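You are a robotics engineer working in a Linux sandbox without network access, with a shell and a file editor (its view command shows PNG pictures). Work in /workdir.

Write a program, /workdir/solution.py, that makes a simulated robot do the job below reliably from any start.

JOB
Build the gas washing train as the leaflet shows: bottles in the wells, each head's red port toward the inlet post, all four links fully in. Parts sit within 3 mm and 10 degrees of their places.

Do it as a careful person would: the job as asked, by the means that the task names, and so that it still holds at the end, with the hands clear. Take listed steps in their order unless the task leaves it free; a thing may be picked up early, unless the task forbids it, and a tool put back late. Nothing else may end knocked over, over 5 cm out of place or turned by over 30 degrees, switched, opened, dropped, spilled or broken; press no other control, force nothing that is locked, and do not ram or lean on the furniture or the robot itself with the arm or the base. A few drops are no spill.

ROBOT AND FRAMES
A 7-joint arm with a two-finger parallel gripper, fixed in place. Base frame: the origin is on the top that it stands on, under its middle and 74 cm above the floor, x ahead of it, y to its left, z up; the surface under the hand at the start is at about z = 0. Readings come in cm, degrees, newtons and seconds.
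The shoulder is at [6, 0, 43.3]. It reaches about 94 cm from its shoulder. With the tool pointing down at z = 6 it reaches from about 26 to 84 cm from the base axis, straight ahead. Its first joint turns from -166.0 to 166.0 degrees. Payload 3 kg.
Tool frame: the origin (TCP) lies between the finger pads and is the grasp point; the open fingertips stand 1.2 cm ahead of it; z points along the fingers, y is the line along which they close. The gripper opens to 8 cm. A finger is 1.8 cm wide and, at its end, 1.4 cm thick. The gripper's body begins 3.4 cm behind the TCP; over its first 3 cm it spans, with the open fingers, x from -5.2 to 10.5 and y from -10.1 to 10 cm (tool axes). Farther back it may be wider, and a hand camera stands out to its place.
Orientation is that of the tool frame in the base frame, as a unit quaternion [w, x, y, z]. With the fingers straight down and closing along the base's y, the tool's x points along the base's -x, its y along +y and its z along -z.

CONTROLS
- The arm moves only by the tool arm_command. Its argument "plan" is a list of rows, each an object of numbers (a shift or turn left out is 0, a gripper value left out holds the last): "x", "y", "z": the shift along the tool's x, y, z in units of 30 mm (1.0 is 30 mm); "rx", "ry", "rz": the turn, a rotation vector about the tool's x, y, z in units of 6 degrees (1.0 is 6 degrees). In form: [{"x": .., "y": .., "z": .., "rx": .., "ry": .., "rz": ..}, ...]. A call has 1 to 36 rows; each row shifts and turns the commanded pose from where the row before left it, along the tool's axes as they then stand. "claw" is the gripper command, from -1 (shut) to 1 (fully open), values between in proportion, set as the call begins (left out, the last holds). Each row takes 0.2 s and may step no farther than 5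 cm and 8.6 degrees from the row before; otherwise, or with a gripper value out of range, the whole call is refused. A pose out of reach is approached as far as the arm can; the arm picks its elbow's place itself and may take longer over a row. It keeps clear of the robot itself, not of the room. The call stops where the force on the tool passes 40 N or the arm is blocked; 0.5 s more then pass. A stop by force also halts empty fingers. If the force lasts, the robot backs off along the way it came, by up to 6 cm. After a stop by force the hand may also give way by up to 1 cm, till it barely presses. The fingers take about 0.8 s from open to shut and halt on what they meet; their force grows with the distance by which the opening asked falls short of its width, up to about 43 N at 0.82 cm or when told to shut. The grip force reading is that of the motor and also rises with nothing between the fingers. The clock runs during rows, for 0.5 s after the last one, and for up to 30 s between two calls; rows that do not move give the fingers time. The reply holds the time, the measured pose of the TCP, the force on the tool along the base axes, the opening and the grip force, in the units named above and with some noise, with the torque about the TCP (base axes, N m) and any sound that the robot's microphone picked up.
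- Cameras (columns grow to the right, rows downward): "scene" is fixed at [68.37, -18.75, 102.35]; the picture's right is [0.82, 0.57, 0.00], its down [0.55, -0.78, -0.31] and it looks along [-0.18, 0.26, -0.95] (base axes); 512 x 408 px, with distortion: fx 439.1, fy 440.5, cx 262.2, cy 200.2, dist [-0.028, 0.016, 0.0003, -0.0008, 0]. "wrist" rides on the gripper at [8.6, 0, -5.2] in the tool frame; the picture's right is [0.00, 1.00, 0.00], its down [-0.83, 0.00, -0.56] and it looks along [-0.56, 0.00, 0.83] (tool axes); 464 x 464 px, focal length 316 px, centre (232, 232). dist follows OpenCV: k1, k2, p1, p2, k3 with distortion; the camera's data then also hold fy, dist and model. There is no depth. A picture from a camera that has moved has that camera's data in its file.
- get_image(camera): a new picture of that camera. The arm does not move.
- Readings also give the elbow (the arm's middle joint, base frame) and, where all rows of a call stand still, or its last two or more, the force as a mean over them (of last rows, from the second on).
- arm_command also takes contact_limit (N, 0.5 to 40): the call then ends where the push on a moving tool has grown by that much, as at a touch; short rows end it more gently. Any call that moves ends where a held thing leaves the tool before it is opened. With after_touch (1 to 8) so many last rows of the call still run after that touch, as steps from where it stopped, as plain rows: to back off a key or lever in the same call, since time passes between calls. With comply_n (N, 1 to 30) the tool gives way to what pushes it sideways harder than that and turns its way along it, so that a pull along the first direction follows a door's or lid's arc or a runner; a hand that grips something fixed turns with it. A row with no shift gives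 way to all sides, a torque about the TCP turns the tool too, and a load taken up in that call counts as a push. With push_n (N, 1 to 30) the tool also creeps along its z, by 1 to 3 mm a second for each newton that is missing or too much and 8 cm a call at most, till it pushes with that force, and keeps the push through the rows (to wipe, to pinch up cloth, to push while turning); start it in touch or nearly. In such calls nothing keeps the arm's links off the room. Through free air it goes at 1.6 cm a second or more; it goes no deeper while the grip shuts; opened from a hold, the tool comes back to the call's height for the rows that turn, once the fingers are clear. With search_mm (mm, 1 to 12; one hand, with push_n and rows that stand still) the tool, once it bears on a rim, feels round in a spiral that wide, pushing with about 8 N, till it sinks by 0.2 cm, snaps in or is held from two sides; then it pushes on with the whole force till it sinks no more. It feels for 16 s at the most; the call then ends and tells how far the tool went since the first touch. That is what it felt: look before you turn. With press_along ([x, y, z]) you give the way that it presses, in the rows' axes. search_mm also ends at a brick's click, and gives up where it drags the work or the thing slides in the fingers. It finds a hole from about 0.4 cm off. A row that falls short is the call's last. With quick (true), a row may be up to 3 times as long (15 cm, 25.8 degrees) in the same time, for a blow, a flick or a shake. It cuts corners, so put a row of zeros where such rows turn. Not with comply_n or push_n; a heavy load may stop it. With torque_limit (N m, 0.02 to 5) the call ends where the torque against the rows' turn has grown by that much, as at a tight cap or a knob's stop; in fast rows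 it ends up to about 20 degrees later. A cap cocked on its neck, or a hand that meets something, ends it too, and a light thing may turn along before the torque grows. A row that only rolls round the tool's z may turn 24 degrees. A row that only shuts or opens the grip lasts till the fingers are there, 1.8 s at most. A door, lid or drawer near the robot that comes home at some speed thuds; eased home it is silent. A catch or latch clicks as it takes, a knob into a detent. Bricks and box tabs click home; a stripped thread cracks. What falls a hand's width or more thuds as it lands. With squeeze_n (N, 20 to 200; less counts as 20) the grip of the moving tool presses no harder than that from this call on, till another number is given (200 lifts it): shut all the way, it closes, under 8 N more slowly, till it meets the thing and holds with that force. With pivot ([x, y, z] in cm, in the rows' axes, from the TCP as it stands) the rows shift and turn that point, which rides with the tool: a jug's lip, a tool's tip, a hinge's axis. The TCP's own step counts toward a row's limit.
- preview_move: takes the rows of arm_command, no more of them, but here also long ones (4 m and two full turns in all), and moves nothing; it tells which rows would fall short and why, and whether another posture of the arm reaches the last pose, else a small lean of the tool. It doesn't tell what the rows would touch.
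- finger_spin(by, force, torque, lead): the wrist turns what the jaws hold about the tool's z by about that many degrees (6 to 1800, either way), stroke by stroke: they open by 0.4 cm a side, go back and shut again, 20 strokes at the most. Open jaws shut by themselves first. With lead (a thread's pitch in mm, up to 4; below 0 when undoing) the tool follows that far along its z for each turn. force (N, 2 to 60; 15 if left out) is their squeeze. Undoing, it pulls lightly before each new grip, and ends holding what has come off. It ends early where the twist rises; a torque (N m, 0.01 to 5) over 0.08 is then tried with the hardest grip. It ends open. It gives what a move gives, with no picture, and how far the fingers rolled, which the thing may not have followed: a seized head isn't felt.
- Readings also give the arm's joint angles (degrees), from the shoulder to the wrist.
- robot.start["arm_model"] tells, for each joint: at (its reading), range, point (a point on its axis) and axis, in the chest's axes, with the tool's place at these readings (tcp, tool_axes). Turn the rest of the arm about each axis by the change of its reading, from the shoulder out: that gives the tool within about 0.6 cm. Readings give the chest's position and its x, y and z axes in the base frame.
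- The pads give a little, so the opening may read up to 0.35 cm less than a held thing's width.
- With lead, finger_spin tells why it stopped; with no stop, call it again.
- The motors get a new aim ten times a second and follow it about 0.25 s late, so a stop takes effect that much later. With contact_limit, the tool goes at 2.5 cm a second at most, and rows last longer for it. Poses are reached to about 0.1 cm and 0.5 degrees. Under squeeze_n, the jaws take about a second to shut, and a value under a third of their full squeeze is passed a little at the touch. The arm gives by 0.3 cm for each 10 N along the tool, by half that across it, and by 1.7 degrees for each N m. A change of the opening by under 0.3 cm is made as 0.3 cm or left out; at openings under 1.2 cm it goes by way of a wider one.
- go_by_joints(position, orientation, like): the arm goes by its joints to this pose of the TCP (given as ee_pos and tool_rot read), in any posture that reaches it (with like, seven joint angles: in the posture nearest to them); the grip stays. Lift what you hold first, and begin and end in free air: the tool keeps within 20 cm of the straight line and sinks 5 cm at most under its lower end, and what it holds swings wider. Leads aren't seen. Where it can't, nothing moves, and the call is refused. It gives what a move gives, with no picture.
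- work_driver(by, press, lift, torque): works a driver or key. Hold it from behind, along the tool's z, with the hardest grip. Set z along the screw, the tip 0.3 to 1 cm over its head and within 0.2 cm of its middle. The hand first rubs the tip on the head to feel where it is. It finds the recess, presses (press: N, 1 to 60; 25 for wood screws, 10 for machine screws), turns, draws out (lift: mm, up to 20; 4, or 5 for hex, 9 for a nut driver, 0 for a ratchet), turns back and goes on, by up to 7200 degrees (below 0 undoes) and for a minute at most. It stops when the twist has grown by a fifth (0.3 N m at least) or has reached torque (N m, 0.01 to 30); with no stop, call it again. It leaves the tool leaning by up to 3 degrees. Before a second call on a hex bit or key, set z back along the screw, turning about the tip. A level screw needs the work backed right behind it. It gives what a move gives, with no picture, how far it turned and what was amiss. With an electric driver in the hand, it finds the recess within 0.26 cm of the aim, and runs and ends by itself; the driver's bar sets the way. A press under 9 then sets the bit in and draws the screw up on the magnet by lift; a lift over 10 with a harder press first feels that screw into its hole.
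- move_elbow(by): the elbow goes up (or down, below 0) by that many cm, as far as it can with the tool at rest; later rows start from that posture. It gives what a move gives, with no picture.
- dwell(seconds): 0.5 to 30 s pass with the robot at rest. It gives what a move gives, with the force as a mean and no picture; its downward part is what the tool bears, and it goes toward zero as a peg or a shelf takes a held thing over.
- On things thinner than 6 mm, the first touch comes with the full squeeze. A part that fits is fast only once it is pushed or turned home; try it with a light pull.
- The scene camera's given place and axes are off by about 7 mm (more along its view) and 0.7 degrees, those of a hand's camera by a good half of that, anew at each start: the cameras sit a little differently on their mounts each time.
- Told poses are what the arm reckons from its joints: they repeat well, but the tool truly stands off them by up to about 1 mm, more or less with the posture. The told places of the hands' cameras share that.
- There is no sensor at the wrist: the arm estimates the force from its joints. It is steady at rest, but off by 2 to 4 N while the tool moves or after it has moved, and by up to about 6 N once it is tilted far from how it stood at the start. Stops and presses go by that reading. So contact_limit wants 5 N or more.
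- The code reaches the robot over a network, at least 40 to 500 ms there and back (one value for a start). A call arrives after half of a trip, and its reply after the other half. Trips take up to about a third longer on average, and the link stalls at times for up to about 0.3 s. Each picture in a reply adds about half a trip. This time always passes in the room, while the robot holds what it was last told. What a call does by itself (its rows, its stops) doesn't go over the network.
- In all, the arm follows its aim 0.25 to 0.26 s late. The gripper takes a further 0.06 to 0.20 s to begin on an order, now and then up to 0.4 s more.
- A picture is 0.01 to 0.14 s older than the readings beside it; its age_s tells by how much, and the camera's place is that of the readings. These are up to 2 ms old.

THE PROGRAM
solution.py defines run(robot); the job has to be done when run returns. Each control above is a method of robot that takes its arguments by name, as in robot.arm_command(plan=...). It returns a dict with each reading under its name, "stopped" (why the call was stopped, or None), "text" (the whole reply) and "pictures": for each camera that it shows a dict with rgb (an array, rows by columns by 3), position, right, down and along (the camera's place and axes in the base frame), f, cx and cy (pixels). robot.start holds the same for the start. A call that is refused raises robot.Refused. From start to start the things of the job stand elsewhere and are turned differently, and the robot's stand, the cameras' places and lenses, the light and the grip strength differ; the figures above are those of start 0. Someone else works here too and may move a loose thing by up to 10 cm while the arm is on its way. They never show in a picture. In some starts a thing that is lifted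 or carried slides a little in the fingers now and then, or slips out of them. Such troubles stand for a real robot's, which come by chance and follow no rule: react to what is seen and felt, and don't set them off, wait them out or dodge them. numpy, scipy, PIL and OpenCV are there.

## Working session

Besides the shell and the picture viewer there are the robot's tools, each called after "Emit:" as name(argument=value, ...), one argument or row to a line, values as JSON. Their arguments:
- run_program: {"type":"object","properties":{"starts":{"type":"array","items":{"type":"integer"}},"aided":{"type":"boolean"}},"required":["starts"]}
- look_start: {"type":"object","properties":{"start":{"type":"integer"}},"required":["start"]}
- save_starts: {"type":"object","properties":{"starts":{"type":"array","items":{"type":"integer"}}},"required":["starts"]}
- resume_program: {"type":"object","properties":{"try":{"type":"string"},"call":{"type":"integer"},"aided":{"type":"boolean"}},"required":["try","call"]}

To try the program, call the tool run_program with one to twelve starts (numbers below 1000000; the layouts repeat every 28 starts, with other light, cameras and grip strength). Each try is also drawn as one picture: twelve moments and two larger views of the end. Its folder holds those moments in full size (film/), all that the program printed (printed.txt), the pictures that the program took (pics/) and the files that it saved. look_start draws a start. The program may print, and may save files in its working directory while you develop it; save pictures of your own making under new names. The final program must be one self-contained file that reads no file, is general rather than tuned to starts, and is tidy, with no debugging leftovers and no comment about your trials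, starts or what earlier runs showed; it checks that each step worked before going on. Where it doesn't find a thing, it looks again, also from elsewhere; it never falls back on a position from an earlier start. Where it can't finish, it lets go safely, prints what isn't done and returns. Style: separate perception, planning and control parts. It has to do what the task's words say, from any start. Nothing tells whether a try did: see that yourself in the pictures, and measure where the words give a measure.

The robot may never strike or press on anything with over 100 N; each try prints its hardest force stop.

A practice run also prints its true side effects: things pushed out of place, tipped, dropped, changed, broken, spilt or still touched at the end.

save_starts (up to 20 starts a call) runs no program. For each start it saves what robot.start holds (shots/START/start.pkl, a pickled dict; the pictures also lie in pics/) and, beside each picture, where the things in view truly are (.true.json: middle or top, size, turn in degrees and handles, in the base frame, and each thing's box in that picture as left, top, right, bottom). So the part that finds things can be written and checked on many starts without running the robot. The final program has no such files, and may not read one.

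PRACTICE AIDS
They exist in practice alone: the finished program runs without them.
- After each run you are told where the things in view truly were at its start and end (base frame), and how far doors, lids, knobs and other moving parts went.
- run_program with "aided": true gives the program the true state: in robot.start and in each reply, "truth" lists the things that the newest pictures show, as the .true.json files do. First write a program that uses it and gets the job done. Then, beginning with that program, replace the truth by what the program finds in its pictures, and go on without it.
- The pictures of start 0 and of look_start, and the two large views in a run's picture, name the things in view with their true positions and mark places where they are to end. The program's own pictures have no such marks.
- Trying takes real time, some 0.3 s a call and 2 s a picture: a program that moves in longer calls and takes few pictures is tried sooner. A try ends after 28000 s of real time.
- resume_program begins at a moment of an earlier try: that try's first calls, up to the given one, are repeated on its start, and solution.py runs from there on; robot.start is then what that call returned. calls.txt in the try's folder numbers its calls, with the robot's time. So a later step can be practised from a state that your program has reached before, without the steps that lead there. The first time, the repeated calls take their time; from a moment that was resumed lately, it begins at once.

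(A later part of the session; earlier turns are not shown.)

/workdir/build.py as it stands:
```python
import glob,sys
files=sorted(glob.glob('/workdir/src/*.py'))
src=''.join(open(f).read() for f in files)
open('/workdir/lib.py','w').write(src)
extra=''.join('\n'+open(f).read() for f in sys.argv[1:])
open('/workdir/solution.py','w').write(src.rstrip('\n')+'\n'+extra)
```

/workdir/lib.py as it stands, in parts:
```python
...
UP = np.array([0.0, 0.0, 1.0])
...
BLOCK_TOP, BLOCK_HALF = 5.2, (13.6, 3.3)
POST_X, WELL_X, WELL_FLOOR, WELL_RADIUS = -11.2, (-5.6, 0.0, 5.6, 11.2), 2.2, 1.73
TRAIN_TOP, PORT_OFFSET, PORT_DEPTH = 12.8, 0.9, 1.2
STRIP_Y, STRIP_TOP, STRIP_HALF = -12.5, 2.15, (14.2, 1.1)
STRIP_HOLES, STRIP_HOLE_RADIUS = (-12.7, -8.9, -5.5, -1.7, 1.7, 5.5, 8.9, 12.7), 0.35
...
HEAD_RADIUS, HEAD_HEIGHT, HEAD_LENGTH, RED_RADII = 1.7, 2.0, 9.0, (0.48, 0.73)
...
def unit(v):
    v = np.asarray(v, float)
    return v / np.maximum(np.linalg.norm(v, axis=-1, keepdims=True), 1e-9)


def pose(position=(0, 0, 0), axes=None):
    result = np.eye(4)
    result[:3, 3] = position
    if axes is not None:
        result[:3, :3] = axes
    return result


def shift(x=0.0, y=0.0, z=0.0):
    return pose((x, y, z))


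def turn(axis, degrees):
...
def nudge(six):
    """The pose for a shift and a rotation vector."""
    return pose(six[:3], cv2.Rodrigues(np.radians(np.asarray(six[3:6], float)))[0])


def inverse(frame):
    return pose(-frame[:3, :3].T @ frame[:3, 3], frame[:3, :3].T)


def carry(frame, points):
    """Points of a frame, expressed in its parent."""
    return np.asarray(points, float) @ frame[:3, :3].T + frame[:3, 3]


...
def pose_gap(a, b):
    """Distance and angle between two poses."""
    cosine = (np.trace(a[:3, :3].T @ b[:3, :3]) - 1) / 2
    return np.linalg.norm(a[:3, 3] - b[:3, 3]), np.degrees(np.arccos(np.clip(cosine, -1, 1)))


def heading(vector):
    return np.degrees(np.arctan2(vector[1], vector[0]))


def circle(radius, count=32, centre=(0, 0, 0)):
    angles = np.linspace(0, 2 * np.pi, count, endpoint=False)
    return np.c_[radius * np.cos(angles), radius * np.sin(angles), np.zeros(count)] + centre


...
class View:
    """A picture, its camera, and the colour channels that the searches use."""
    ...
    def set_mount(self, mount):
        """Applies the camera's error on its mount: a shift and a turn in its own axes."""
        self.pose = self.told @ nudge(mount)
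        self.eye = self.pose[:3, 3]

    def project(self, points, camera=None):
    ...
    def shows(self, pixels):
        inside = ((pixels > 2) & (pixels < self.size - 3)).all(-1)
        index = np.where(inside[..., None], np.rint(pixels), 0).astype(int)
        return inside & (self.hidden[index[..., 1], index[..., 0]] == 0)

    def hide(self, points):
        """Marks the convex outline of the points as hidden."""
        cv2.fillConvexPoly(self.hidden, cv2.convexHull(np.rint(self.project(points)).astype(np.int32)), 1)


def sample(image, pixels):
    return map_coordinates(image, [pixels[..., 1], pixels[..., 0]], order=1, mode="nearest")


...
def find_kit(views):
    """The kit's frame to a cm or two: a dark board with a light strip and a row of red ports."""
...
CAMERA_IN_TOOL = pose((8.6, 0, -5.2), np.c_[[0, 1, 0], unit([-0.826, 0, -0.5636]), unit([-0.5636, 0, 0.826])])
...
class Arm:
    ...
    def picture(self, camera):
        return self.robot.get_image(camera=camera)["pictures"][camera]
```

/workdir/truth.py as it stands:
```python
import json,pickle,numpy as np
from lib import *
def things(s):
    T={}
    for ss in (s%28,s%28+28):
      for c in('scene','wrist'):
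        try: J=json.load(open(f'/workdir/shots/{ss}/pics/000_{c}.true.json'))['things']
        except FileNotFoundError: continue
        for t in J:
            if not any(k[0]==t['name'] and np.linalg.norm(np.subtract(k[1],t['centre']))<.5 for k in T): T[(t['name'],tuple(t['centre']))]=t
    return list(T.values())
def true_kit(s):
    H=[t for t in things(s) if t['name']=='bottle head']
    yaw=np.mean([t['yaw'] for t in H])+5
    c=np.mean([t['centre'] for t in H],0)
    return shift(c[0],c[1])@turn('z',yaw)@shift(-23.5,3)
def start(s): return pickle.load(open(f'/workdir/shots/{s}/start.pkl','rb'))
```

Emit:
run_program(
  starts=[1,7,11,17,23,9,13,20,24,6],
)

```text
start 1: the program ran to its end; ended at 38 s after 21 calls; force stops 0; side effects: none; picture: runs/008_start1/film.png
truly, at the start (base frame, cm): gas washing bottle middle [50.0, -1.9, 5.3], turned 98.0 degrees; bottle head middle [78.0, 1.4, 6.9], turned 25.0 degrees; tube link middle [32.6, 20.9, 3.3], turned 13.0 degrees; gas washing bottle middle [18.1, 20.0, 1.6], turned -89.0 degrees; bottle head middle [78.0, 7.6, 6.9], turned -40.0 degrees; tube link middle [54.6, 5.1, 3.3], turned -148.0 degrees; gas washing bottle middle [53.7, 29.3, 2.3], turned -3.0 degrees; bottle head middle [78.0, 13.8, 6.9], turned 15.0 degrees; tube link middle [46.1, 5.9, 3.3], turned 126.0 degrees; gas washing bottle middle [27.8, 5.2, 5.3], turned 0.0 degrees; bottle head middle [78.0, 20.0, 6.9], turned -20.0 degrees; tube link middle [87.3, 14.5, 0.9], turned -11.0 degrees; gas train leaflet middle [53.8, 42.9, 13.3], turned -3.0 degrees; bottle block middle [54.0, 13.7, 6.9], turned 0.0 degrees
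truly, at the end (base frame, cm): gas washing bottle middle [50.0, -1.9, 5.3], turned 98.0 degrees; bottle head middle [78.0, 1.4, 6.9], turned 25.0 degrees; gas washing bottle middle [18.1, 20.0, 1.6], turned -89.0 degrees; bottle head middle [78.0, 7.6, 6.9], turned -40.0 degrees; tube link middle [54.6, 5.1, 3.3], turned -148.0 degrees; gas washing bottle middle [53.7, 29.3, 2.3], turned -3.0 degrees; bottle head middle [78.0, 13.8, 6.9], turned 15.0 degrees; tube link middle [46.1, 5.9, 3.3], turned 126.0 degrees; gas washing bottle middle [27.8, 5.2, 5.3], turned 0.0 degrees; bottle head middle [78.0, 20.0, 6.9], turned -20.0 degrees; tube link middle [87.3, 14.5, 0.9], turned -11.0 degrees; bottle block middle [54.0, 13.7, 6.9], turned 0.0 degrees; gas train kit board middle [54.5, 10.7, 4.7], turned 0.0 degrees; gas train leaflet middle [53.8, 42.9, 13.3], turned -3.0 degrees
(-20, -6, 42) 0.0 2 [  9.   3.   0. 133.   8.  90.   4.] [ 13.   3.  -3. 133.   8.  90.   4.]
(-24, 6, 40) 0.0 1 [ 43.  -0.  -0. 136.  -6.  76. -16.] [ 29.  -0.  14. 136.  -6.  76. -16.]

start 7: the program ran to its end; ended at 33 s after 20 calls; force stops 0; side effects: none; picture: runs/008_start7/film.png
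truly, at the start (base frame, cm): gas washing bottle middle [40.9, -6.9, 5.3], turned 149.0 degrees; bottle head middle [59.7, -57.7, 6.9], turned -20.0 degrees; tube link middle [35.2, -9.9, 3.3], turned -70.0 degrees; gas washing bottle middle [26.2, -28.1, 5.3], turned 159.0 degrees; bottle head middle [64.1, -53.3, 6.9], turned -85.0 degrees; tube link middle [43.1, -36.2, 3.3], turned -87.0 degrees; gas washing bottle middle [15.5, -17.0, 1.6], turned 44.0 degrees; bottle head middle [68.4, -48.9, 6.9], turned -30.0 degrees; tube link middle [49.5, -47.8, 3.3], turned -152.0 degrees; gas washing bottle middle [26.9, -19.5, 5.3], turned -45.0 degrees; bottle head middle [72.8, -44.5, 6.9], turned -65.0 degrees; tube link middle [30.1, -37.6, 1.1], turned 144.0 degrees; bottle block middle [51.4, -32.0, 6.9], turned -45.0 degrees; gas train leaflet middle [70.0, -11.1, 13.3], turned -48.0 degrees; gas train kit board middle [49.6, -34.5, 4.7], turned -45.0 degrees
truly, at the end (base frame, cm): gas washing bottle middle [40.9, -6.9, 5.3], turned 149.0 degrees; bottle head middle [59.7, -57.7, 6.9], turned -20.0 degrees; tube link middle [35.2, -9.9, 3.3], turned -70.0 degrees; gas washing bottle middle [26.2, -28.1, 5.3], turned 159.0 degrees; bottle head middle [64.1, -53.3, 6.9], turned -85.0 degrees; tube link middle [43.1, -36.2, 3.3], turned -87.0 degrees; gas washing bottle middle [15.5, -17.0, 1.6], turned 44.0 degrees; bottle head middle [68.4, -48.9, 6.9], turned -30.0 degrees; tube link middle [49.5, -47.8, 3.3], turned -152.0 degrees; gas washing bottle middle [26.9, -19.5, 5.3], turned -45.0 degrees; bottle head middle [72.8, -44.5, 6.9], turned -65.0 degrees; tube link middle [30.1, -37.6, 1.1], turned 144.0 degrees; bottle block middle [51.4, -32.0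, 6.9], turned -45.0 degrees; gas train kit board middle [49.6, -34.5, 4.7], turned -45.0 degrees; gas train leaflet middle [70.0, -11.1, 13.3], turned -48.0 degrees
(13, 2, 32) 1.6666666666666667 1 [-36.  59.   1.  53.   6.  90.   8.] [-35.  59.  -1.  52.   8.  91.   7.]

start 11: the program ran to its end; ended at 34 s after 20 calls; force stops 0; side effects: none; picture: runs/008_start11/film.png
truly, at the start (base frame, cm): gas washing bottle middle [21.6, 48.9, 2.4], turned 155.0 degrees; bottle head middle [64.8, 52.6, 6.9], turned 70.0 degrees; tube link middle [34.2, 20.0, 3.3], turned -30.0 degrees; gas washing bottle middle [37.1, 32.7, 5.3], turned 18.0 degrees; bottle head middle [60.4, 57.0, 6.9], turned 5.0 degrees; tube link middle [45.8, 33.3, 3.3], turned 45.0 degrees; gas washing bottle middle [28.6, 55.6, 3.0], turned 62.0 degrees; bottle head middle [56.0, 61.4, 6.9], turned 60.0 degrees; tube link middle [51.1, 46.4, 3.3], turned -36.0 degrees; gas washing bottle middle [26.6, 19.8, 5.3], turned 45.0 degrees; bottle head middle [51.6, 65.8, 6.9], turned 25.0 degrees; tube link middle [50.1, 30.2, 1.7], turned -130.0 degrees; bottle block middle [39.1, 44.3, 6.9], turned 45.0 degrees; gas train kit board middle [41.6, 42.6, 4.7], turned 45.0 degrees
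truly, at the end (base frame, cm): gas washing bottle middle [21.6, 48.9, 2.4], turned 155.0 degrees; bottle head middle [64.8, 52.6, 6.9], turned 70.0 degrees; tube link middle [34.2, 20.0, 3.3], turned -30.0 degrees; gas washing bottle middle [37.1, 32.7, 5.3], turned 18.0 degrees; bottle head middle [60.4, 57.0, 6.9], turned 5.0 degrees; tube link middle [45.8, 33.3, 3.3], turned 45.0 degrees; gas washing bottle middle [28.6, 55.6, 3.0], turned 62.0 degrees; bottle head middle [56.0, 61.4, 6.9], turned 60.0 degrees; tube link middle [51.1, 46.4, 3.3], turned -36.0 degrees; gas washing bottle middle [26.6, 19.8, 5.3], turned 45.0 degrees; bottle head middle [51.6, 65.8, 6.9], turned 25.0 degrees; tube link middle [50.1, 30.2, 1.7], turned -130.0 degrees; bottle block middle [39.1, 44.3, 6.9], turned 45.0 degrees; gas train kit board middle [41.6, 42.6, 4.7], turned 45.0 degrees; gas train leaflet middle [21.1, 65.9, 13.3], turned 39.0 degrees
(-24, 6, 40) 0.0 1 [ 78.  -2.   0. 138. -12.  74. -24.] [ 60.  -2.  18. 138. -11.  74. -24.]
(27, 0, 34) 0.0 1 [  53.   43.   -3.   93.   -4.   13. -171.] [  51.   43.   -1.   93.   -8.   13. -168.]
(13, 2, 32) 1.6666666666666667 1 [51. 58.  1. 54.  4. 90.  3.] [52. 58. -1. 55.  6. 90.  3.]

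start 17: the program ran to its end; ended at 34 s after 20 calls; force stops 0; side effects: none; picture: runs/008_start17/film.png
truly, at the start (base frame, cm): gas washing bottle middle [61.5, -2.8, 5.3], turned -2.0 degrees; bottle head middle [83.0, 1.4, 6.9], turned 25.0 degrees; tube link middle [43.1, -2.4, 1.7], turned -131.0 degrees; gas washing bottle middle [54.1, 24.8, 5.3], turned -132.0 degrees; bottle head middle [83.0, 7.6, 6.9], turned -40.0 degrees; tube link middle [54.0, 7.0, 3.3], turned -5.0 degrees; gas washing bottle middle [24.0, 18.6, 1.6], turned -91.0 degrees; bottle head middle [83.0, 13.8, 6.9], turned 15.0 degrees; tube link middle [61.7, 5.6, 3.3], turned -27.0 degrees; gas washing bottle middle [32.8, 5.2, 5.3], turned 0.0 degrees; bottle head middle [83.0, 20.0, 6.9], turned -20.0 degrees; tube link middle [88.6, -9.2, 0.7], turned 101.0 degrees
truly, at the end (base frame, cm): gas washing bottle middle [61.5, -2.8, 5.3], turned -2.0 degrees; bottle head middle [83.0, 1.4, 6.9], turned 25.0 degrees; tube link middle [43.1, -2.4, 1.7], turned -131.0 degrees; gas washing bottle middle [54.1, 24.8, 5.3], turned -132.0 degrees; bottle head middle [83.0, 7.6, 6.9], turned -40.0 degrees; tube link middle [54.0, 7.0, 3.3], turned -5.0 degrees; bottle head middle [83.0, 13.8, 6.9], turned 15.0 degrees; tube link middle [61.7, 5.6, 3.3], turned -27.0 degrees; bottle head middle [83.0, 20.0, 6.9], turned -20.0 degrees; tube link middle [88.6, -9.2, 0.7], turned 101.0 degrees; bottle block middle [59.0, 13.7, 6.9], turned 0.0 degrees; gas train kit board middle [59.5, 10.7, 4.7], turned 0.0 degrees; gas train leaflet middle [58.0, 42.3, 13.3], turned -6.0 degrees
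(-24, 6, 40) 0.0 1 [ 40.   2.  -0. 134.  -8.  76. -19.] [ 21.   2.  18. 134.  -8.  76. -18.]
(13, 2, 32) 1.6666666666666667 1 [10. 55.  1. 59.  6. 87.  7.] [10. 55.  0. 60.  7. 87.  7.]

start 23: the program ran to its end; ended at 34 s after 20 calls; force stops 0; side effects: none; picture: runs/008_start23/film.png
truly, at the start (base frame, cm): gas washing bottle middle [32.2, -5.8, 5.3], turned -26.0 degrees; bottle head middle [83.0, -3.6, 6.9], turned 25.0 degrees; tube link middle [67.4, 16.1, 3.3], turned 39.0 degrees; gas washing bottle middle [23.1, 17.5, 1.6], turned 88.0 degrees; bottle head middle [83.0, 2.6, 6.9], turned -40.0 degrees; tube link middle [55.3, 1.9, 3.3], turned 48.0 degrees; gas washing bottle middle [49.5, 19.9, 5.3], turned 61.0 degrees; bottle head middle [83.0, 8.8, 6.9], turned 15.0 degrees; tube link middle [63.2, -3.8, 3.3], turned 0.0 degrees; gas washing bottle middle [32.8, 0.2, 5.3], turned 0.0 degrees; bottle head middle [83.0, 15.0, 6.9], turned -20.0 degrees; tube link middle [79.3, 21.4, 1.3], turned -146.0 degrees; gas train leaflet middle [57.5, 37.5, 13.3], turned 10.0 degrees; bottle block middle [59.0, 8.7, 6.9], turned 0.0 degrees; gas train kit board middle [59.5, 5.7, 4.7], turned 0.0 degrees
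truly, at the end (base frame, cm): gas washing bottle middle [32.2, -5.8, 5.3], turned -26.0 degrees; bottle head middle [83.0, -3.6, 6.9], turned 25.0 degrees; tube link middle [67.4, 16.1, 3.3], turned 39.0 degrees; gas washing bottle middle [23.1, 17.5, 1.6], turned 88.0 degrees; bottle head middle [83.0, 2.6, 6.9], turned -40.0 degrees; tube link middle [55.3, 1.9, 3.3], turned 48.0 degrees; gas washing bottle middle [49.5, 19.9, 5.3], turned 61.0 degrees; bottle head middle [83.0, 8.8, 6.9], turned 15.0 degrees; tube link middle [63.2, -3.8, 3.3], turned 0.0 degrees; gas washing bottle middle [32.8, 0.2, 5.3], turned 0.0 degrees; bottle head middle [83.0, 15.0, 6.9], turned -20.0 degrees; tube link middle [79.3, 21.4, 1.3], turned -146.0 degrees; bottle block middle [59.0, 8.7, 6.9], turned 0.0 degrees; gas train kit board middle [59.5, 5.7, 4.7], turned 0.0 degrees; gas train leaflet middle [57.5, 37.5, 13.3], turned 10.0 degrees
(-24, 6, 40) 0.0 1 [ 38.  -2.  -0. 138.  -9.  75. -20.] [ 23.  -2.  15. 138.  -9.  75. -20.]
(13, 2, 32) 1.6666666666666667 1 [ 8. 51.  1. 66.  5. 84.  6.] [ 9. 51. -0. 66.  7. 85.  5.]

start 9: the program ran to its end; ended at 34 s after 20 calls; force stops 0; side effects: none; picture: runs/008_start9/film.png
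truly, at the start (base frame, cm): gas washing bottle middle [20.3, 49.3, 5.3], turned -16.0 degrees; bottle head middle [57.7, 59.7, 6.9], turned 70.0 degrees; tube link middle [41.0, 34.5, 1.2], turned 162.0 degrees; gas washing bottle middle [11.9, 38.5, 5.3], turned -76.0 degrees; bottle head middle [53.3, 64.1, 6.9], turned 5.0 degrees; tube link middle [35.1, 43.4, 3.3], turned 139.0 degrees; gas washing bottle middle [45.7, 41.6, 5.3], turned 113.0 degrees; bottle head middle [48.9, 68.4, 6.9], turned 60.0 degrees; tube link middle [46.1, 47.9, 3.3], turned -60.0 degrees; gas washing bottle middle [19.5, 26.9, 5.3], turned 45.0 degrees; bottle head middle [44.5, 72.8, 6.9], turned 25.0 degrees; tube link middle [27.2, 23.3, 1.7], turned 142.0 degrees; bottle block middle [32.0, 51.4, 6.9], turned 45.0 degrees; gas train kit board middle [34.5, 49.6, 4.7], turned 45.0 degrees; gas train leaflet middle [8.3, 67.8, 13.3], turned 37.0 degrees
truly, at the end (base frame, cm): gas washing bottle middle [20.3, 49.3, 5.3], turned -16.0 degrees; bottle head middle [57.7, 59.7, 6.9], turned 70.0 degrees; tube link middle [41.0, 34.5, 1.2], turned 162.0 degrees; gas washing bottle middle [11.9, 38.5, 5.3], turned -76.0 degrees; bottle head middle [53.3, 64.1, 6.9], turned 5.0 degrees; tube link middle [35.1, 43.4, 3.3], turned 139.0 degrees; gas washing bottle middle [45.7, 41.6, 5.3], turned 113.0 degrees; bottle head middle [48.9, 68.4, 6.9], turned 60.0 degrees; tube link middle [46.1, 47.9, 3.3], turned -60.0 degrees; gas washing bottle middle [19.5, 26.9, 5.3], turned 45.0 degrees; bottle head middle [44.5, 72.8, 6.9], turned 25.0 degrees; tube link middle [27.2, 23.3, 1.7], turned 142.0 degrees; bottle block middle [32.0, 51.4, 6.9], turned 45.0 degrees; gas train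 kit board middle [34.5, 49.6, 4.7], turned 45.0 degrees; gas train leaflet middle [8.3, 67.8, 13.3], turned 37.0 degrees
(13, 2, 32) 2.0 1 [47. 60.  8. 58. 28. 79. 53.] [46. 60.  8. 58. 27. 78. 54.]

start 13: the program ran to its end; ended at 31 s after 20 calls; force stops 0; side effects: none; picture: runs/008_start13/film.png
truly, at the start (base frame, cm): gas washing bottle middle [32.8, 16.6, 5.3], turned -163.0 degrees; bottle head middle [78.0, -3.6, 6.9], turned 25.0 degrees; tube link middle [72.0, -0.3, 3.3], turned -139.0 degrees; gas washing bottle middle [26.7, 15.8, 5.3], turned -63.0 degrees; bottle head middle [78.0, 2.6, 6.9], turned -40.0 degrees; tube link middle [63.0, 0.5, 3.3], turned 141.0 degrees; gas washing bottle middle [48.3, 16.9, 5.3], turned 72.0 degrees; bottle head middle [78.0, 8.8, 6.9], turned 15.0 degrees; tube link middle [55.0, 1.0, 3.3], turned -82.0 degrees; gas washing bottle middle [27.8, 0.2, 5.3], turned 0.0 degrees; bottle head middle [78.0, 15.0, 6.9], turned -20.0 degrees; tube link middle [84.4, 14.6, 1.7], turned -45.0 degrees; gas train kit board middle [54.5, 5.7, 4.7], turned 0.0 degrees; bottle block middle [54.0, 8.7, 6.9], turned 0.0 degrees
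truly, at the end (base frame, cm): bottle head middle [78.0, -3.6, 6.9], turned 25.0 degrees; tube link middle [72.0, -0.3, 3.3], turned -139.0 degrees; gas washing bottle middle [26.7, 15.8, 5.3], turned -63.0 degrees; bottle head middle [78.0, 2.6, 6.9], turned -40.0 degrees; tube link middle [63.0, 0.5, 3.3], turned 141.0 degrees; gas washing bottle middle [48.3, 16.9, 5.3], turned 72.0 degrees; bottle head middle [78.0, 8.8, 6.9], turned 15.0 degrees; tube link middle [55.0, 1.0, 3.3], turned -82.0 degrees; gas washing bottle middle [27.8, 0.2, 5.3], turned 0.0 degrees; bottle head middle [78.0, 15.0, 6.9], turned -20.0 degrees; tube link middle [84.4, 14.6, 1.7], turned -45.0 degrees; bottle block middle [54.0, 8.7, 6.9], turned 0.0 degrees; gas train kit board middle [54.5, 5.7, 4.7], turned 0.0 degrees; gas train leaflet middle [63.4, 35.8, 13.3], turned -12.0 degrees
(-20, -6, 42) 0.0 1 [  3.  -0.   0. 136.   4.  90.  -1.] [-12.  -0.  15. 136.   4.  90.  -1.]

start 20: the program ran to its end; ended at 37 s after 21 calls; force stops 0; side effects: none; picture: runs/008_start20/film.png
truly, at the start (base frame, cm): gas washing bottle middle [59.3, 21.0, 5.3], turned 144.0 degrees; bottle head middle [83.0, 1.4, 6.9], turned 25.0 degrees; tube link middle [73.0, -2.6, 1.7], turned 48.0 degrees; gas washing bottle middle [38.8, 18.2, 5.3], turned -126.0 degrees; bottle head middle [83.0, 7.6, 6.9], turned -40.0 degrees; tube link middle [56.0, 7.4, 3.3], turned -154.0 degrees; gas washing bottle middle [46.8, 20.2, 5.3], turned -4.0 degrees; bottle head middle [83.0, 13.8, 6.9], turned 15.0 degrees; tube link middle [63.2, 1.2, 3.3], turned 0.0 degrees; gas washing bottle middle [32.8, 5.2, 5.3], turned 0.0 degrees; bottle head middle [83.0, 20.0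, 6.9], turned -20.0 degrees; tube link middle [43.5, -4.8, 1.1], turned 173.0 degrees; gas train leaflet middle [55.4, 43.2, 13.3], turned -7.0 degrees
truly, at the end (base frame, cm): gas washing bottle middle [59.3, 21.0, 5.3], turned 144.0 degrees; bottle head middle [83.0, 1.4, 6.9], turned 25.0 degrees; tube link middle [73.0, -2.6, 1.7], turned 48.0 degrees; gas washing bottle middle [38.8, 18.2, 5.3], turned -126.0 degrees; bottle head middle [83.0, 7.6, 6.9], turned -40.0 degrees; tube link middle [56.0, 7.4, 3.3], turned -154.0 degrees; gas washing bottle middle [46.8, 20.2, 5.3], turned -4.0 degrees; bottle head middle [83.0, 13.8, 6.9], turned 15.0 degrees; tube link middle [63.2, 1.2, 3.3], turned 0.0 degrees; gas washing bottle middle [32.8, 5.2, 5.3], turned 0.0 degrees; bottle head middle [83.0, 20.0, 6.9], turned -20.0 degrees; tube link middle [43.5, -4.8, 1.1], turned 173.0 degrees; bottle block middle [59.0, 13.7, 6.9], turned 0.0 degrees; gas train kit board middle [59.5, 10.7, 4.7], turned 0.0 degrees; gas train leaflet middle [55.4, 43.2, 13.3], turned -7.0 degrees
(-20, -6, 42) 0.0 2 [ 11.   6.   0. 129.   9.  91.   5.] [ 14.   6.  -3. 129.  10.  91.   5.]
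(-24, 6, 40) 0.0 1 [ 44.   3.  -0. 132.  -6.  77. -16.] [ 30.   3.  14. 132.  -6.  77. -16.]
(13, 2, 32) 1.0 1 [  3.  71.   9.  35.  15. 100.  35.] [  5.  71.   4.  34.  19. 101.  34.]

start 24: the program ran to its end; ended at 32 s after 20 calls; force stops 0; side effects: none; picture: runs/008_start24/film.png
truly, at the start (base frame, cm): gas washing bottle middle [35.2, 5.3, 5.3], turned 108.0 degrees; bottle head middle [78.0, 1.4, 6.9], turned 25.0 degrees; tube link middle [59.7, 21.3, 3.3], turned -114.0 degrees; gas washing bottle middle [48.8, 29.6, 1.6], turned -173.0 degrees; bottle head middle [78.0, 7.6, 6.9], turned -40.0 degrees; tube link middle [50.9, 5.0, 3.3], turned 128.0 degrees; gas washing bottle middle [38.0, 21.5, 5.3], turned 159.0 degrees; bottle head middle [78.0, 13.8, 6.9], turned 15.0 degrees; tube link middle [58.2, 1.2, 3.3], turned 0.0 degrees; gas washing bottle middle [27.8, 5.2, 5.3], turned 0.0 degrees; bottle head middle [78.0, 20.0, 6.9], turned -20.0 degrees; tube link middle [67.2, 27.0, 0.9], turned -165.0 degrees; bottle block middle [54.0, 13.7, 6.9], turned 0.0 degrees; gas train kit board middle [54.5, 10.7, 4.7], turned 0.0 degrees; gas train leaflet middle [50.6, 43.5, 13.3], turned -8.0 degrees
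truly, at the end (base frame, cm): gas washing bottle middle [35.2, 5.3, 5.3], turned 108.0 degrees; bottle head middle [78.0, 1.4, 6.9], turned 25.0 degrees; tube link middle [59.7, 21.3, 3.3], turned -114.0 degrees; gas washing bottle middle [48.8, 29.6, 1.6], turned -173.0 degrees; bottle head middle [78.0, 7.6, 6.9], turned -40.0 degrees; tube link middle [50.9, 5.0, 3.3], turned 128.0 degrees; bottle head middle [78.0, 13.8, 6.9], turned 15.0 degrees; tube link middle [58.2, 1.2, 3.3], turned 0.0 degrees; gas washing bottle middle [27.8, 5.2, 5.3], turned 0.0 degrees; bottle head middle [78.0, 20.0, 6.9], turned -20.0 degrees; tube link middle [67.2, 27.0, 0.9], turned -165.0 degrees; bottle block middle [54.0, 13.7, 6.9], turned 0.0 degrees; gas train kit board middle [54.5, 10.7, 4.7], turned 0.0 degrees; gas train leaflet middle [50.6, 43.5, 13.3], turned -8.0 degrees

start 6: the program ran to its end; ended at 35 s after 20 calls; force stops 0; side effects: none; picture: runs/008_start6/film.png
truly, at the start (base frame, cm): gas washing bottle middle [45.1, 25.7, 1.6], turned -178.0 degrees; bottle head middle [83.0, -3.6, 6.9], turned 25.0 degrees; tube link middle [39.8, 1.0, 3.3], turned 152.0 degrees; gas washing bottle middle [32.9, 15.5, 5.3], turned -154.0 degrees; bottle head middle [83.0, 2.6, 6.9], turned -40.0 degrees; tube link middle [52.2, -0.5, 3.3], turned 3.0 degrees; gas washing bottle middle [60.6, 17.1, 5.3], turned 94.0 degrees; bottle head middle [83.0, 8.8, 6.9], turned 15.0 degrees; tube link middle [61.5, 1.9, 3.3], turned -152.0 degrees; gas washing bottle middle [32.8, 0.2, 5.3], turned 0.0 degrees; bottle head middle [83.0, 15.0, 6.9], turned -20.0 degrees; tube link middle [45.0, 1.3, 3.3], turned -114.0 degrees; gas train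 leaflet middle [71.0, 34.1, 13.3], turned -3.0 degrees
truly, at the end (base frame, cm): bottle head middle [83.0, -3.6, 6.9], turned 25.0 degrees; tube link middle [39.8, 1.0, 3.3], turned 152.0 degrees; bottle head middle [83.0, 2.6, 6.9], turned -40.0 degrees; tube link middle [52.2, -0.5, 3.3], turned 3.0 degrees; gas washing bottle middle [60.6, 17.1, 5.3], turned 94.0 degrees; bottle head middle [83.0, 8.8, 6.9], turned 15.0 degrees; tube link middle [61.5, 1.9, 3.3], turned -152.0 degrees; gas washing bottle middle [32.8, 0.2, 5.3], turned 0.0 degrees; bottle head middle [83.0, 15.0, 6.9], turned -20.0 degrees; tube link middle [45.0, 1.3, 3.3], turned -114.0 degrees; bottle block middle [59.0, 8.7, 6.9], turned 0.0 degrees; gas train kit board middle [59.5, 5.7, 4.7], turned 0.0 degrees; gas train leaflet middle [71.0, 34.1, 13.3], turned -3.0 degrees
(-24, 6, 40) 0.0 1 [ 36.  -3.   0. 139. -10.  75. -21.] [ 23.  -3.  14. 139. -10.  75. -22.]
(13, 2, 32) 1.6666666666666667 1 [ 7. 52.  1. 65.  5. 85.  5.] [ 8. 52.  0. 65.  6. 85.  4.]
```

```bash
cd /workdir
cat > src/b2_fit.py <<'E'
@dataclass
class Outline:
    """Points of a model's outline, and where a picture shows that outline."""
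    view: View
    points: np.ndarray
    normals: np.ndarray
    pixels: np.ndarray
    sought: int

    def misfit(self, frame, camera=None):
        return ((self.view.project(carry(frame, self.points), camera) - self.pixels) * self.normals).sum(1)


def outline_normals(view, frame, points, tangents, outward):
    """The pixels of model points, and the outline's outward normals in the picture."""
    pixels = view.project(carry(frame, points))
    along = unit(view.project(carry(frame, points + 0.01 * tangents)) - pixels)
    normals = np.c_[along[:, 1], -along[:, 0]]
    side = ((view.project(carry(frame, points + 0.01 * outward)) - pixels) * normals).sum(1)
    return pixels, normals * np.where(side < 0, -1, 1)[:, None]


def trace_outline(view, image, frame, curve, reach, pattern, least):
    """Searches across a curve (points, tangents, outward) for a pattern in the image.

    The pattern is "rise" or "fall" (going outward), "step" (either), or a stripe's width in pixels.
    """
    points = curve[0]
    pixels, normals = outline_normals(view, frame, *curve)
    shown = view.shows(pixels)
    points, pixels, normals = points[shown], pixels[shown], normals[shown]
    offsets = np.arange(-reach, reach + 0.01, 0.5)

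    def profile(extra):
        return sample(image, pixels[:, None] + normals[:, None] * (offsets + extra)[None, :, None])

    if isinstance(pattern, str):
        response = profile(0.75) - profile(-0.75)
        response = {"rise": response, "fall": -response, "step": np.abs(response)}[pattern]
    else:
        response = (profile(-0.3 * pattern) + profile(0) + profile(0.3 * pattern)) / 3
        response -= (profile(-0.5 * pattern - 1.5) + profile(0.5 * pattern + 1.5)) / 2
    best = (response * (1 - 0.4 * (offsets / reach) ** 2)).argmax(1).clip(1, len(offsets) - 2)
    before, peak, after = (response[np.arange(len(best)), best + i] for i in (-1, 0, 1))
    fine = offsets[best] + 0.5 * np.clip((after - before) / np.maximum(4 * peak - 2 * (before + after), 1e-6), -1, 1)
    found = peak > least
    return Outline(view, points[found], normals[found], (pixels + normals * fine[:, None])[found], len(points))


def ring(radius, centre=(0, 0, 0), count=24):
    spokes = circle(1.0, count)
    return spokes * radius + centre, np.cross(UP, spokes), spokes


def joined(curves):
    return tuple(np.concatenate(column) for column in zip(*curves))


def flanks(view, frame, radius, heights, x=0.0):
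    """The two straight sides of the outline of a cylinder along the frame's z."""
    eye = (carry(inverse(frame), view.eye) - [x, 0, 0]) * [1, 1, 0]
    cosine = min(radius / max(np.linalg.norm(eye), 1e-6), 1.0)
    curves = []
    for side in (-1, 1):
        out = unit(eye) * cosine + side * np.cross(UP, unit(eye)) * np.sqrt(1 - cosine ** 2)
        points = np.outer(heights, UP) + out * radius + [x, 0, 0]
        curves.append((points, np.tile(UP, (len(points), 1)), np.tile(out, (len(points), 1))))
    return joined(curves)


def fit_pose(frame, tracer, reaches, freedom, pivot=(0, 0, 0)):
    """Fits a frame to the outlines that tracer(frame, reach) finds, for each reach in turn.

    freedom: how far the frame is expected to be off along and about its axes, at the pivot.
    Returns the frame and the share of the outline that was found where it belongs.
    """
    first, freedom = frame @ pose(pivot), np.asarray(freedom, float)
    back, free, values = pose(-np.asarray(pivot, float)), np.flatnonzero(freedom), np.zeros(6)

    def placed(x):
        values[free] = x
        return first @ nudge(values) @ back

    def misfit(x):
        candidate = placed(x)
        return np.concatenate([o.misfit(candidate) for o in outlines] + [x / freedom[free]])

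    x, outlines = np.zeros(len(free)), []
    for reach in reaches:
        outlines = tracer(frame, reach)
        if sum(len(o.points) for o in outlines) < 8:
            return frame, 0.0
        for _ in range(3):
            errors = misfit(x)
            slopes = np.array([(misfit(x + step) - errors) / step.sum() for step in np.diag(freedom[free] * 1e-3)]).T
            weights = 1 / np.sqrt(1 + (errors / max(0.7, reach / 3)) ** 2)
            weights[-len(free):] = 1
            x = x - np.linalg.lstsq(slopes * weights[:, None], errors * weights, rcond=None)[0]
        frame = placed(x)
    close = sum((np.abs(o.misfit(frame)) < 1.2).sum() for o in outlines)
    return frame, close / sum(o.sought for o in outlines)


def kit_outlines(view, kit, reach):
    """The strip's holes, the wells and the inlet post's top in a picture."""
    holes = joined([ring(STRIP_HOLE_RADIUS, (x, STRIP_Y, STRIP_TOP), 12) for x in STRIP_HOLES])
    wells = joined([ring(WELL_RADIUS, (x, 0, BLOCK_TOP), 16) for x in WELL_X])
    return [trace_outline(view, view.grey, kit, holes, reach, "rise", 0.15),
            trace_outline(view, view.grey, kit, wells, reach, "step", 0.1),
            trace_outline(view, view.grey, kit, post_rim(view, kit), reach, "fall", 0.15)]


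def post_rim(view, kit):
    """The far half of the post's top edge, which stands out against what lies behind it."""
    points, tangents, spokes = ring(HEAD_RADIUS - 0.05, (POST_X, 0, TRAIN_TOP - 0.05), 48)
    far = (unit(carry(inverse(kit), view.eye) - points) * spokes).sum(1) < 0
    return points[far], tangents[far], spokes[far]


def match_strip(view, kit):
    """The kit's frame as this picture alone puts the strip's holes, or None if it shows too few."""
    holes = np.array([(x, STRIP_Y, STRIP_TOP) for x in STRIP_HOLES])
    holes = holes[view.shows(view.project(carry(kit, holes)))]
    if len(holes) < 4:
        return None
    steps = np.arange(-1.4, 1.41, 0.1)
    frames = [kit @ shift(x, y + STRIP_Y) @ turn("z", yaw) @ shift(y=-STRIP_Y)
              for x in steps for y in steps for yaw in np.arange(-2, 2.1, 0.5)]
    probe = holes[:, None] + np.r_[[[0, 0, 0]], circle(0.65, 6)]
    grey = sample(view.grey, view.project(np.array([carry(frame, probe) for frame in frames])))
    depth = np.clip(grey[..., 1:].min(-1) - grey[..., 0], 0, 1.2).sum(1)
    return frames[depth.argmax()] if depth.max() > 1.5 else None


def calibrate(views, kit):
    """Fits the kit's frame and the hand camera's mount together, to pictures from many sides."""
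    holes = np.array([(x, STRIP_Y, STRIP_TOP) for x in STRIP_HOLES])
    outlines = []
    for view in views:
        matched = match_strip(view, kit)
        if matched is not None:
            pixels = view.project(carry(matched, holes))
            shown = view.shows(pixels)
            outlines += [Outline(view, holes[shown], np.tile(n, (shown.sum(), 1)), pixels[shown], 0) for n in np.eye(2)]
    if len(outlines) < 6:
        return None, None

    def misfit(x):
        frame, mount = kit @ nudge(x[6:]), nudge(x[:6])
        expected = x / [0.5, 0.5, 0.5, 0.5, 0.5, 0.5, 2, 2, 0.03, 0.01, 0.01, 2]
        return np.concatenate([o.misfit(frame, o.view.told @ mount) for o in outlines] + [expected])

    x = np.zeros(12)
    for reach in (0, 4, 2.5, 2):
        if reach:
            outlines = [o for view in views for o in kit_outlines(view, kit @ nudge(x[6:]), reach)]
        x = least_squares(misfit, x, loss="cauchy", f_scale=0.6 if reach else 3.0).x
        for view in views:
            view.set_mount(x[:6])
    return kit @ nudge(x[6:] * [1, 1, 1, 0, 0, 1]), x[:6]


def wrist_view(picture, mount, opening):
    """A view from the hand's camera, with the fingers masked."""
    view = View(picture, mount)
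    tool = view.told @ inverse(CAMERA_IN_TOOL)
    slack = 0.5 if mount is None else 0.1
    for side in (-1, 1):
        corners = [(x, side * (opening / 2 + y), z) for x in (-0.9 - slack, 0.9 + slack)
                   for y, z in ((-slack, 1.2 + slack), (1.4 + slack, 1.2 + slack), (-slack, -0.7),
                                (0.8, -3.4), (2.7 + slack, -3.4), (2.7 + slack, -2.2))]
        view.hide(carry(tool, corners))
    return view


E
python3 build.py; cat > t2.py <<'E'
from truth import *
import time,glob
np.set_printoptions(precision=2,suppress=True,linewidth=170)
for f in sorted(glob.glob('runs/008_*/log.pkl')):
    s=int(f.split('start')[1].split('/')[0]); L=pickle.load(open(f,'rb'))
    t0=time.time()
    V=[wrist_view(p,None,w) for p,T,w in L]
    v,k=find_kit(V); k0=k
    k,m=calibrate(V,k)
    d=inverse(true_kit(s))@k
    r=np.concatenate([o.misfit(k) for v in V for o in kit_outlines(v,k,2)[:1]])
    print(s,round(v,2),np.array(pose_gap(k0,k)),'kit err',d[:3,3],round(heading(d[:3,0]),2),'mount',m,'med',np.median(np.abs(r)).round(2),round(time.time()-t0,1))
    pickle.dump((k,m),open(f.replace('log','cal'),'wb'))
    C=np.array([inverse(T)@View(p).told for p,T,w in L]).mean(0)
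print(C.round(4).tolist())
E
python3 t2.py
```

```text
1 0.51 [0.1  0.07] kit err [ 0.04 -0.11 -0.  ] -0.07 mount [ 0.13 -0.05  0.78 -0.05 -0.08  0.07] med 0.37 3.6
11 0.49 [0.13 0.97] kit err [-0.08 -0.05  0.02] -0.03 mount [-0.02  0.46  0.31 -0.2  -0.39 -0.03] med 0.32 3.6
13 0.46 [0.32 0.07] kit err [ 0.12  0.   -0.01] -0.07 mount [-0.49  0.05 -0.73 -0.33 -0.01 -0.25] med 0.95 3.7
17 0.53 [0.25 0.09] kit err [-0.08  0.03 -0.04] -0.09 mount [-0.01  0.4  -0.24  0.51  0.21 -0.19] med 0.99 3.7
20 0.52 [0.23 0.07] kit err [-0.01  0.07  0.03] 0.07 mount [-0.03 -0.26 -0.23 -0.07 -0.16  0.14] med 1.0 3.4
23 0.49 [0.4  0.03] kit err [ 0.06 -0.1  -0.01] -0.03 mount [ 0.11 -0.11 -0.45  0.19 -0.14 -0.02] med 0.47 3.5
24 0.52 [0.34 0.15] kit err [ 0.12 -0.02 -0.02] -0.15 mount [-0.21 -0.2   0.09 -0.    0.19 -0.3 ] med 0.77 3.9
6 0.52 [0.37 0.12] kit err [-0.04 -0.07 -0.  ] -0.12 mount [-0.29 -0.37 -0.76 -0.12  0.26  0.31] med 0.99 3.7
7 0.5 [0.41 0.94] kit err [-0.03  0.   -0.  ] 0.06 mount [-0.15  0.13 -0.54 -0.27  0.02 -0.14] med 0.5 3.6
9 0.47 [0.54 0.78] kit err [ 0.1  -0.07  0.09] -0.22 mount [ 0.16  0.08 -1.46  0.56 -0.3   0.39] med 1.13 4.2
[[0.0005, -0.8271, -0.5621, 8.3911], [1.0, 0.0011, -0.0007, -0.0417], [0.0012, -0.5621, 0.8271, -4.8308], [0.0, 0.0, 0.0, 1.0]]
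```

```bash
cd /workdir && ls && wc -l src/*.py
```

```text
base.py
build.py
exp1.py
exp2.py
exp3.py
exp4.py
geo.py
lib.py
m0.npy
meas.py
mont.py
pics
runs
shots
solution.py
src
start0
summ.py
t1.py
t2.py
truth.py
up.py
v
  137 src/a_model.py
  104 src/b1_view.py
  175 src/b2_fit.py
  106 src/c1_kin.py
  153 src/c2_world.py
   81 src/c3_path.py
   72 src/d1_arm.py
  828 total
```

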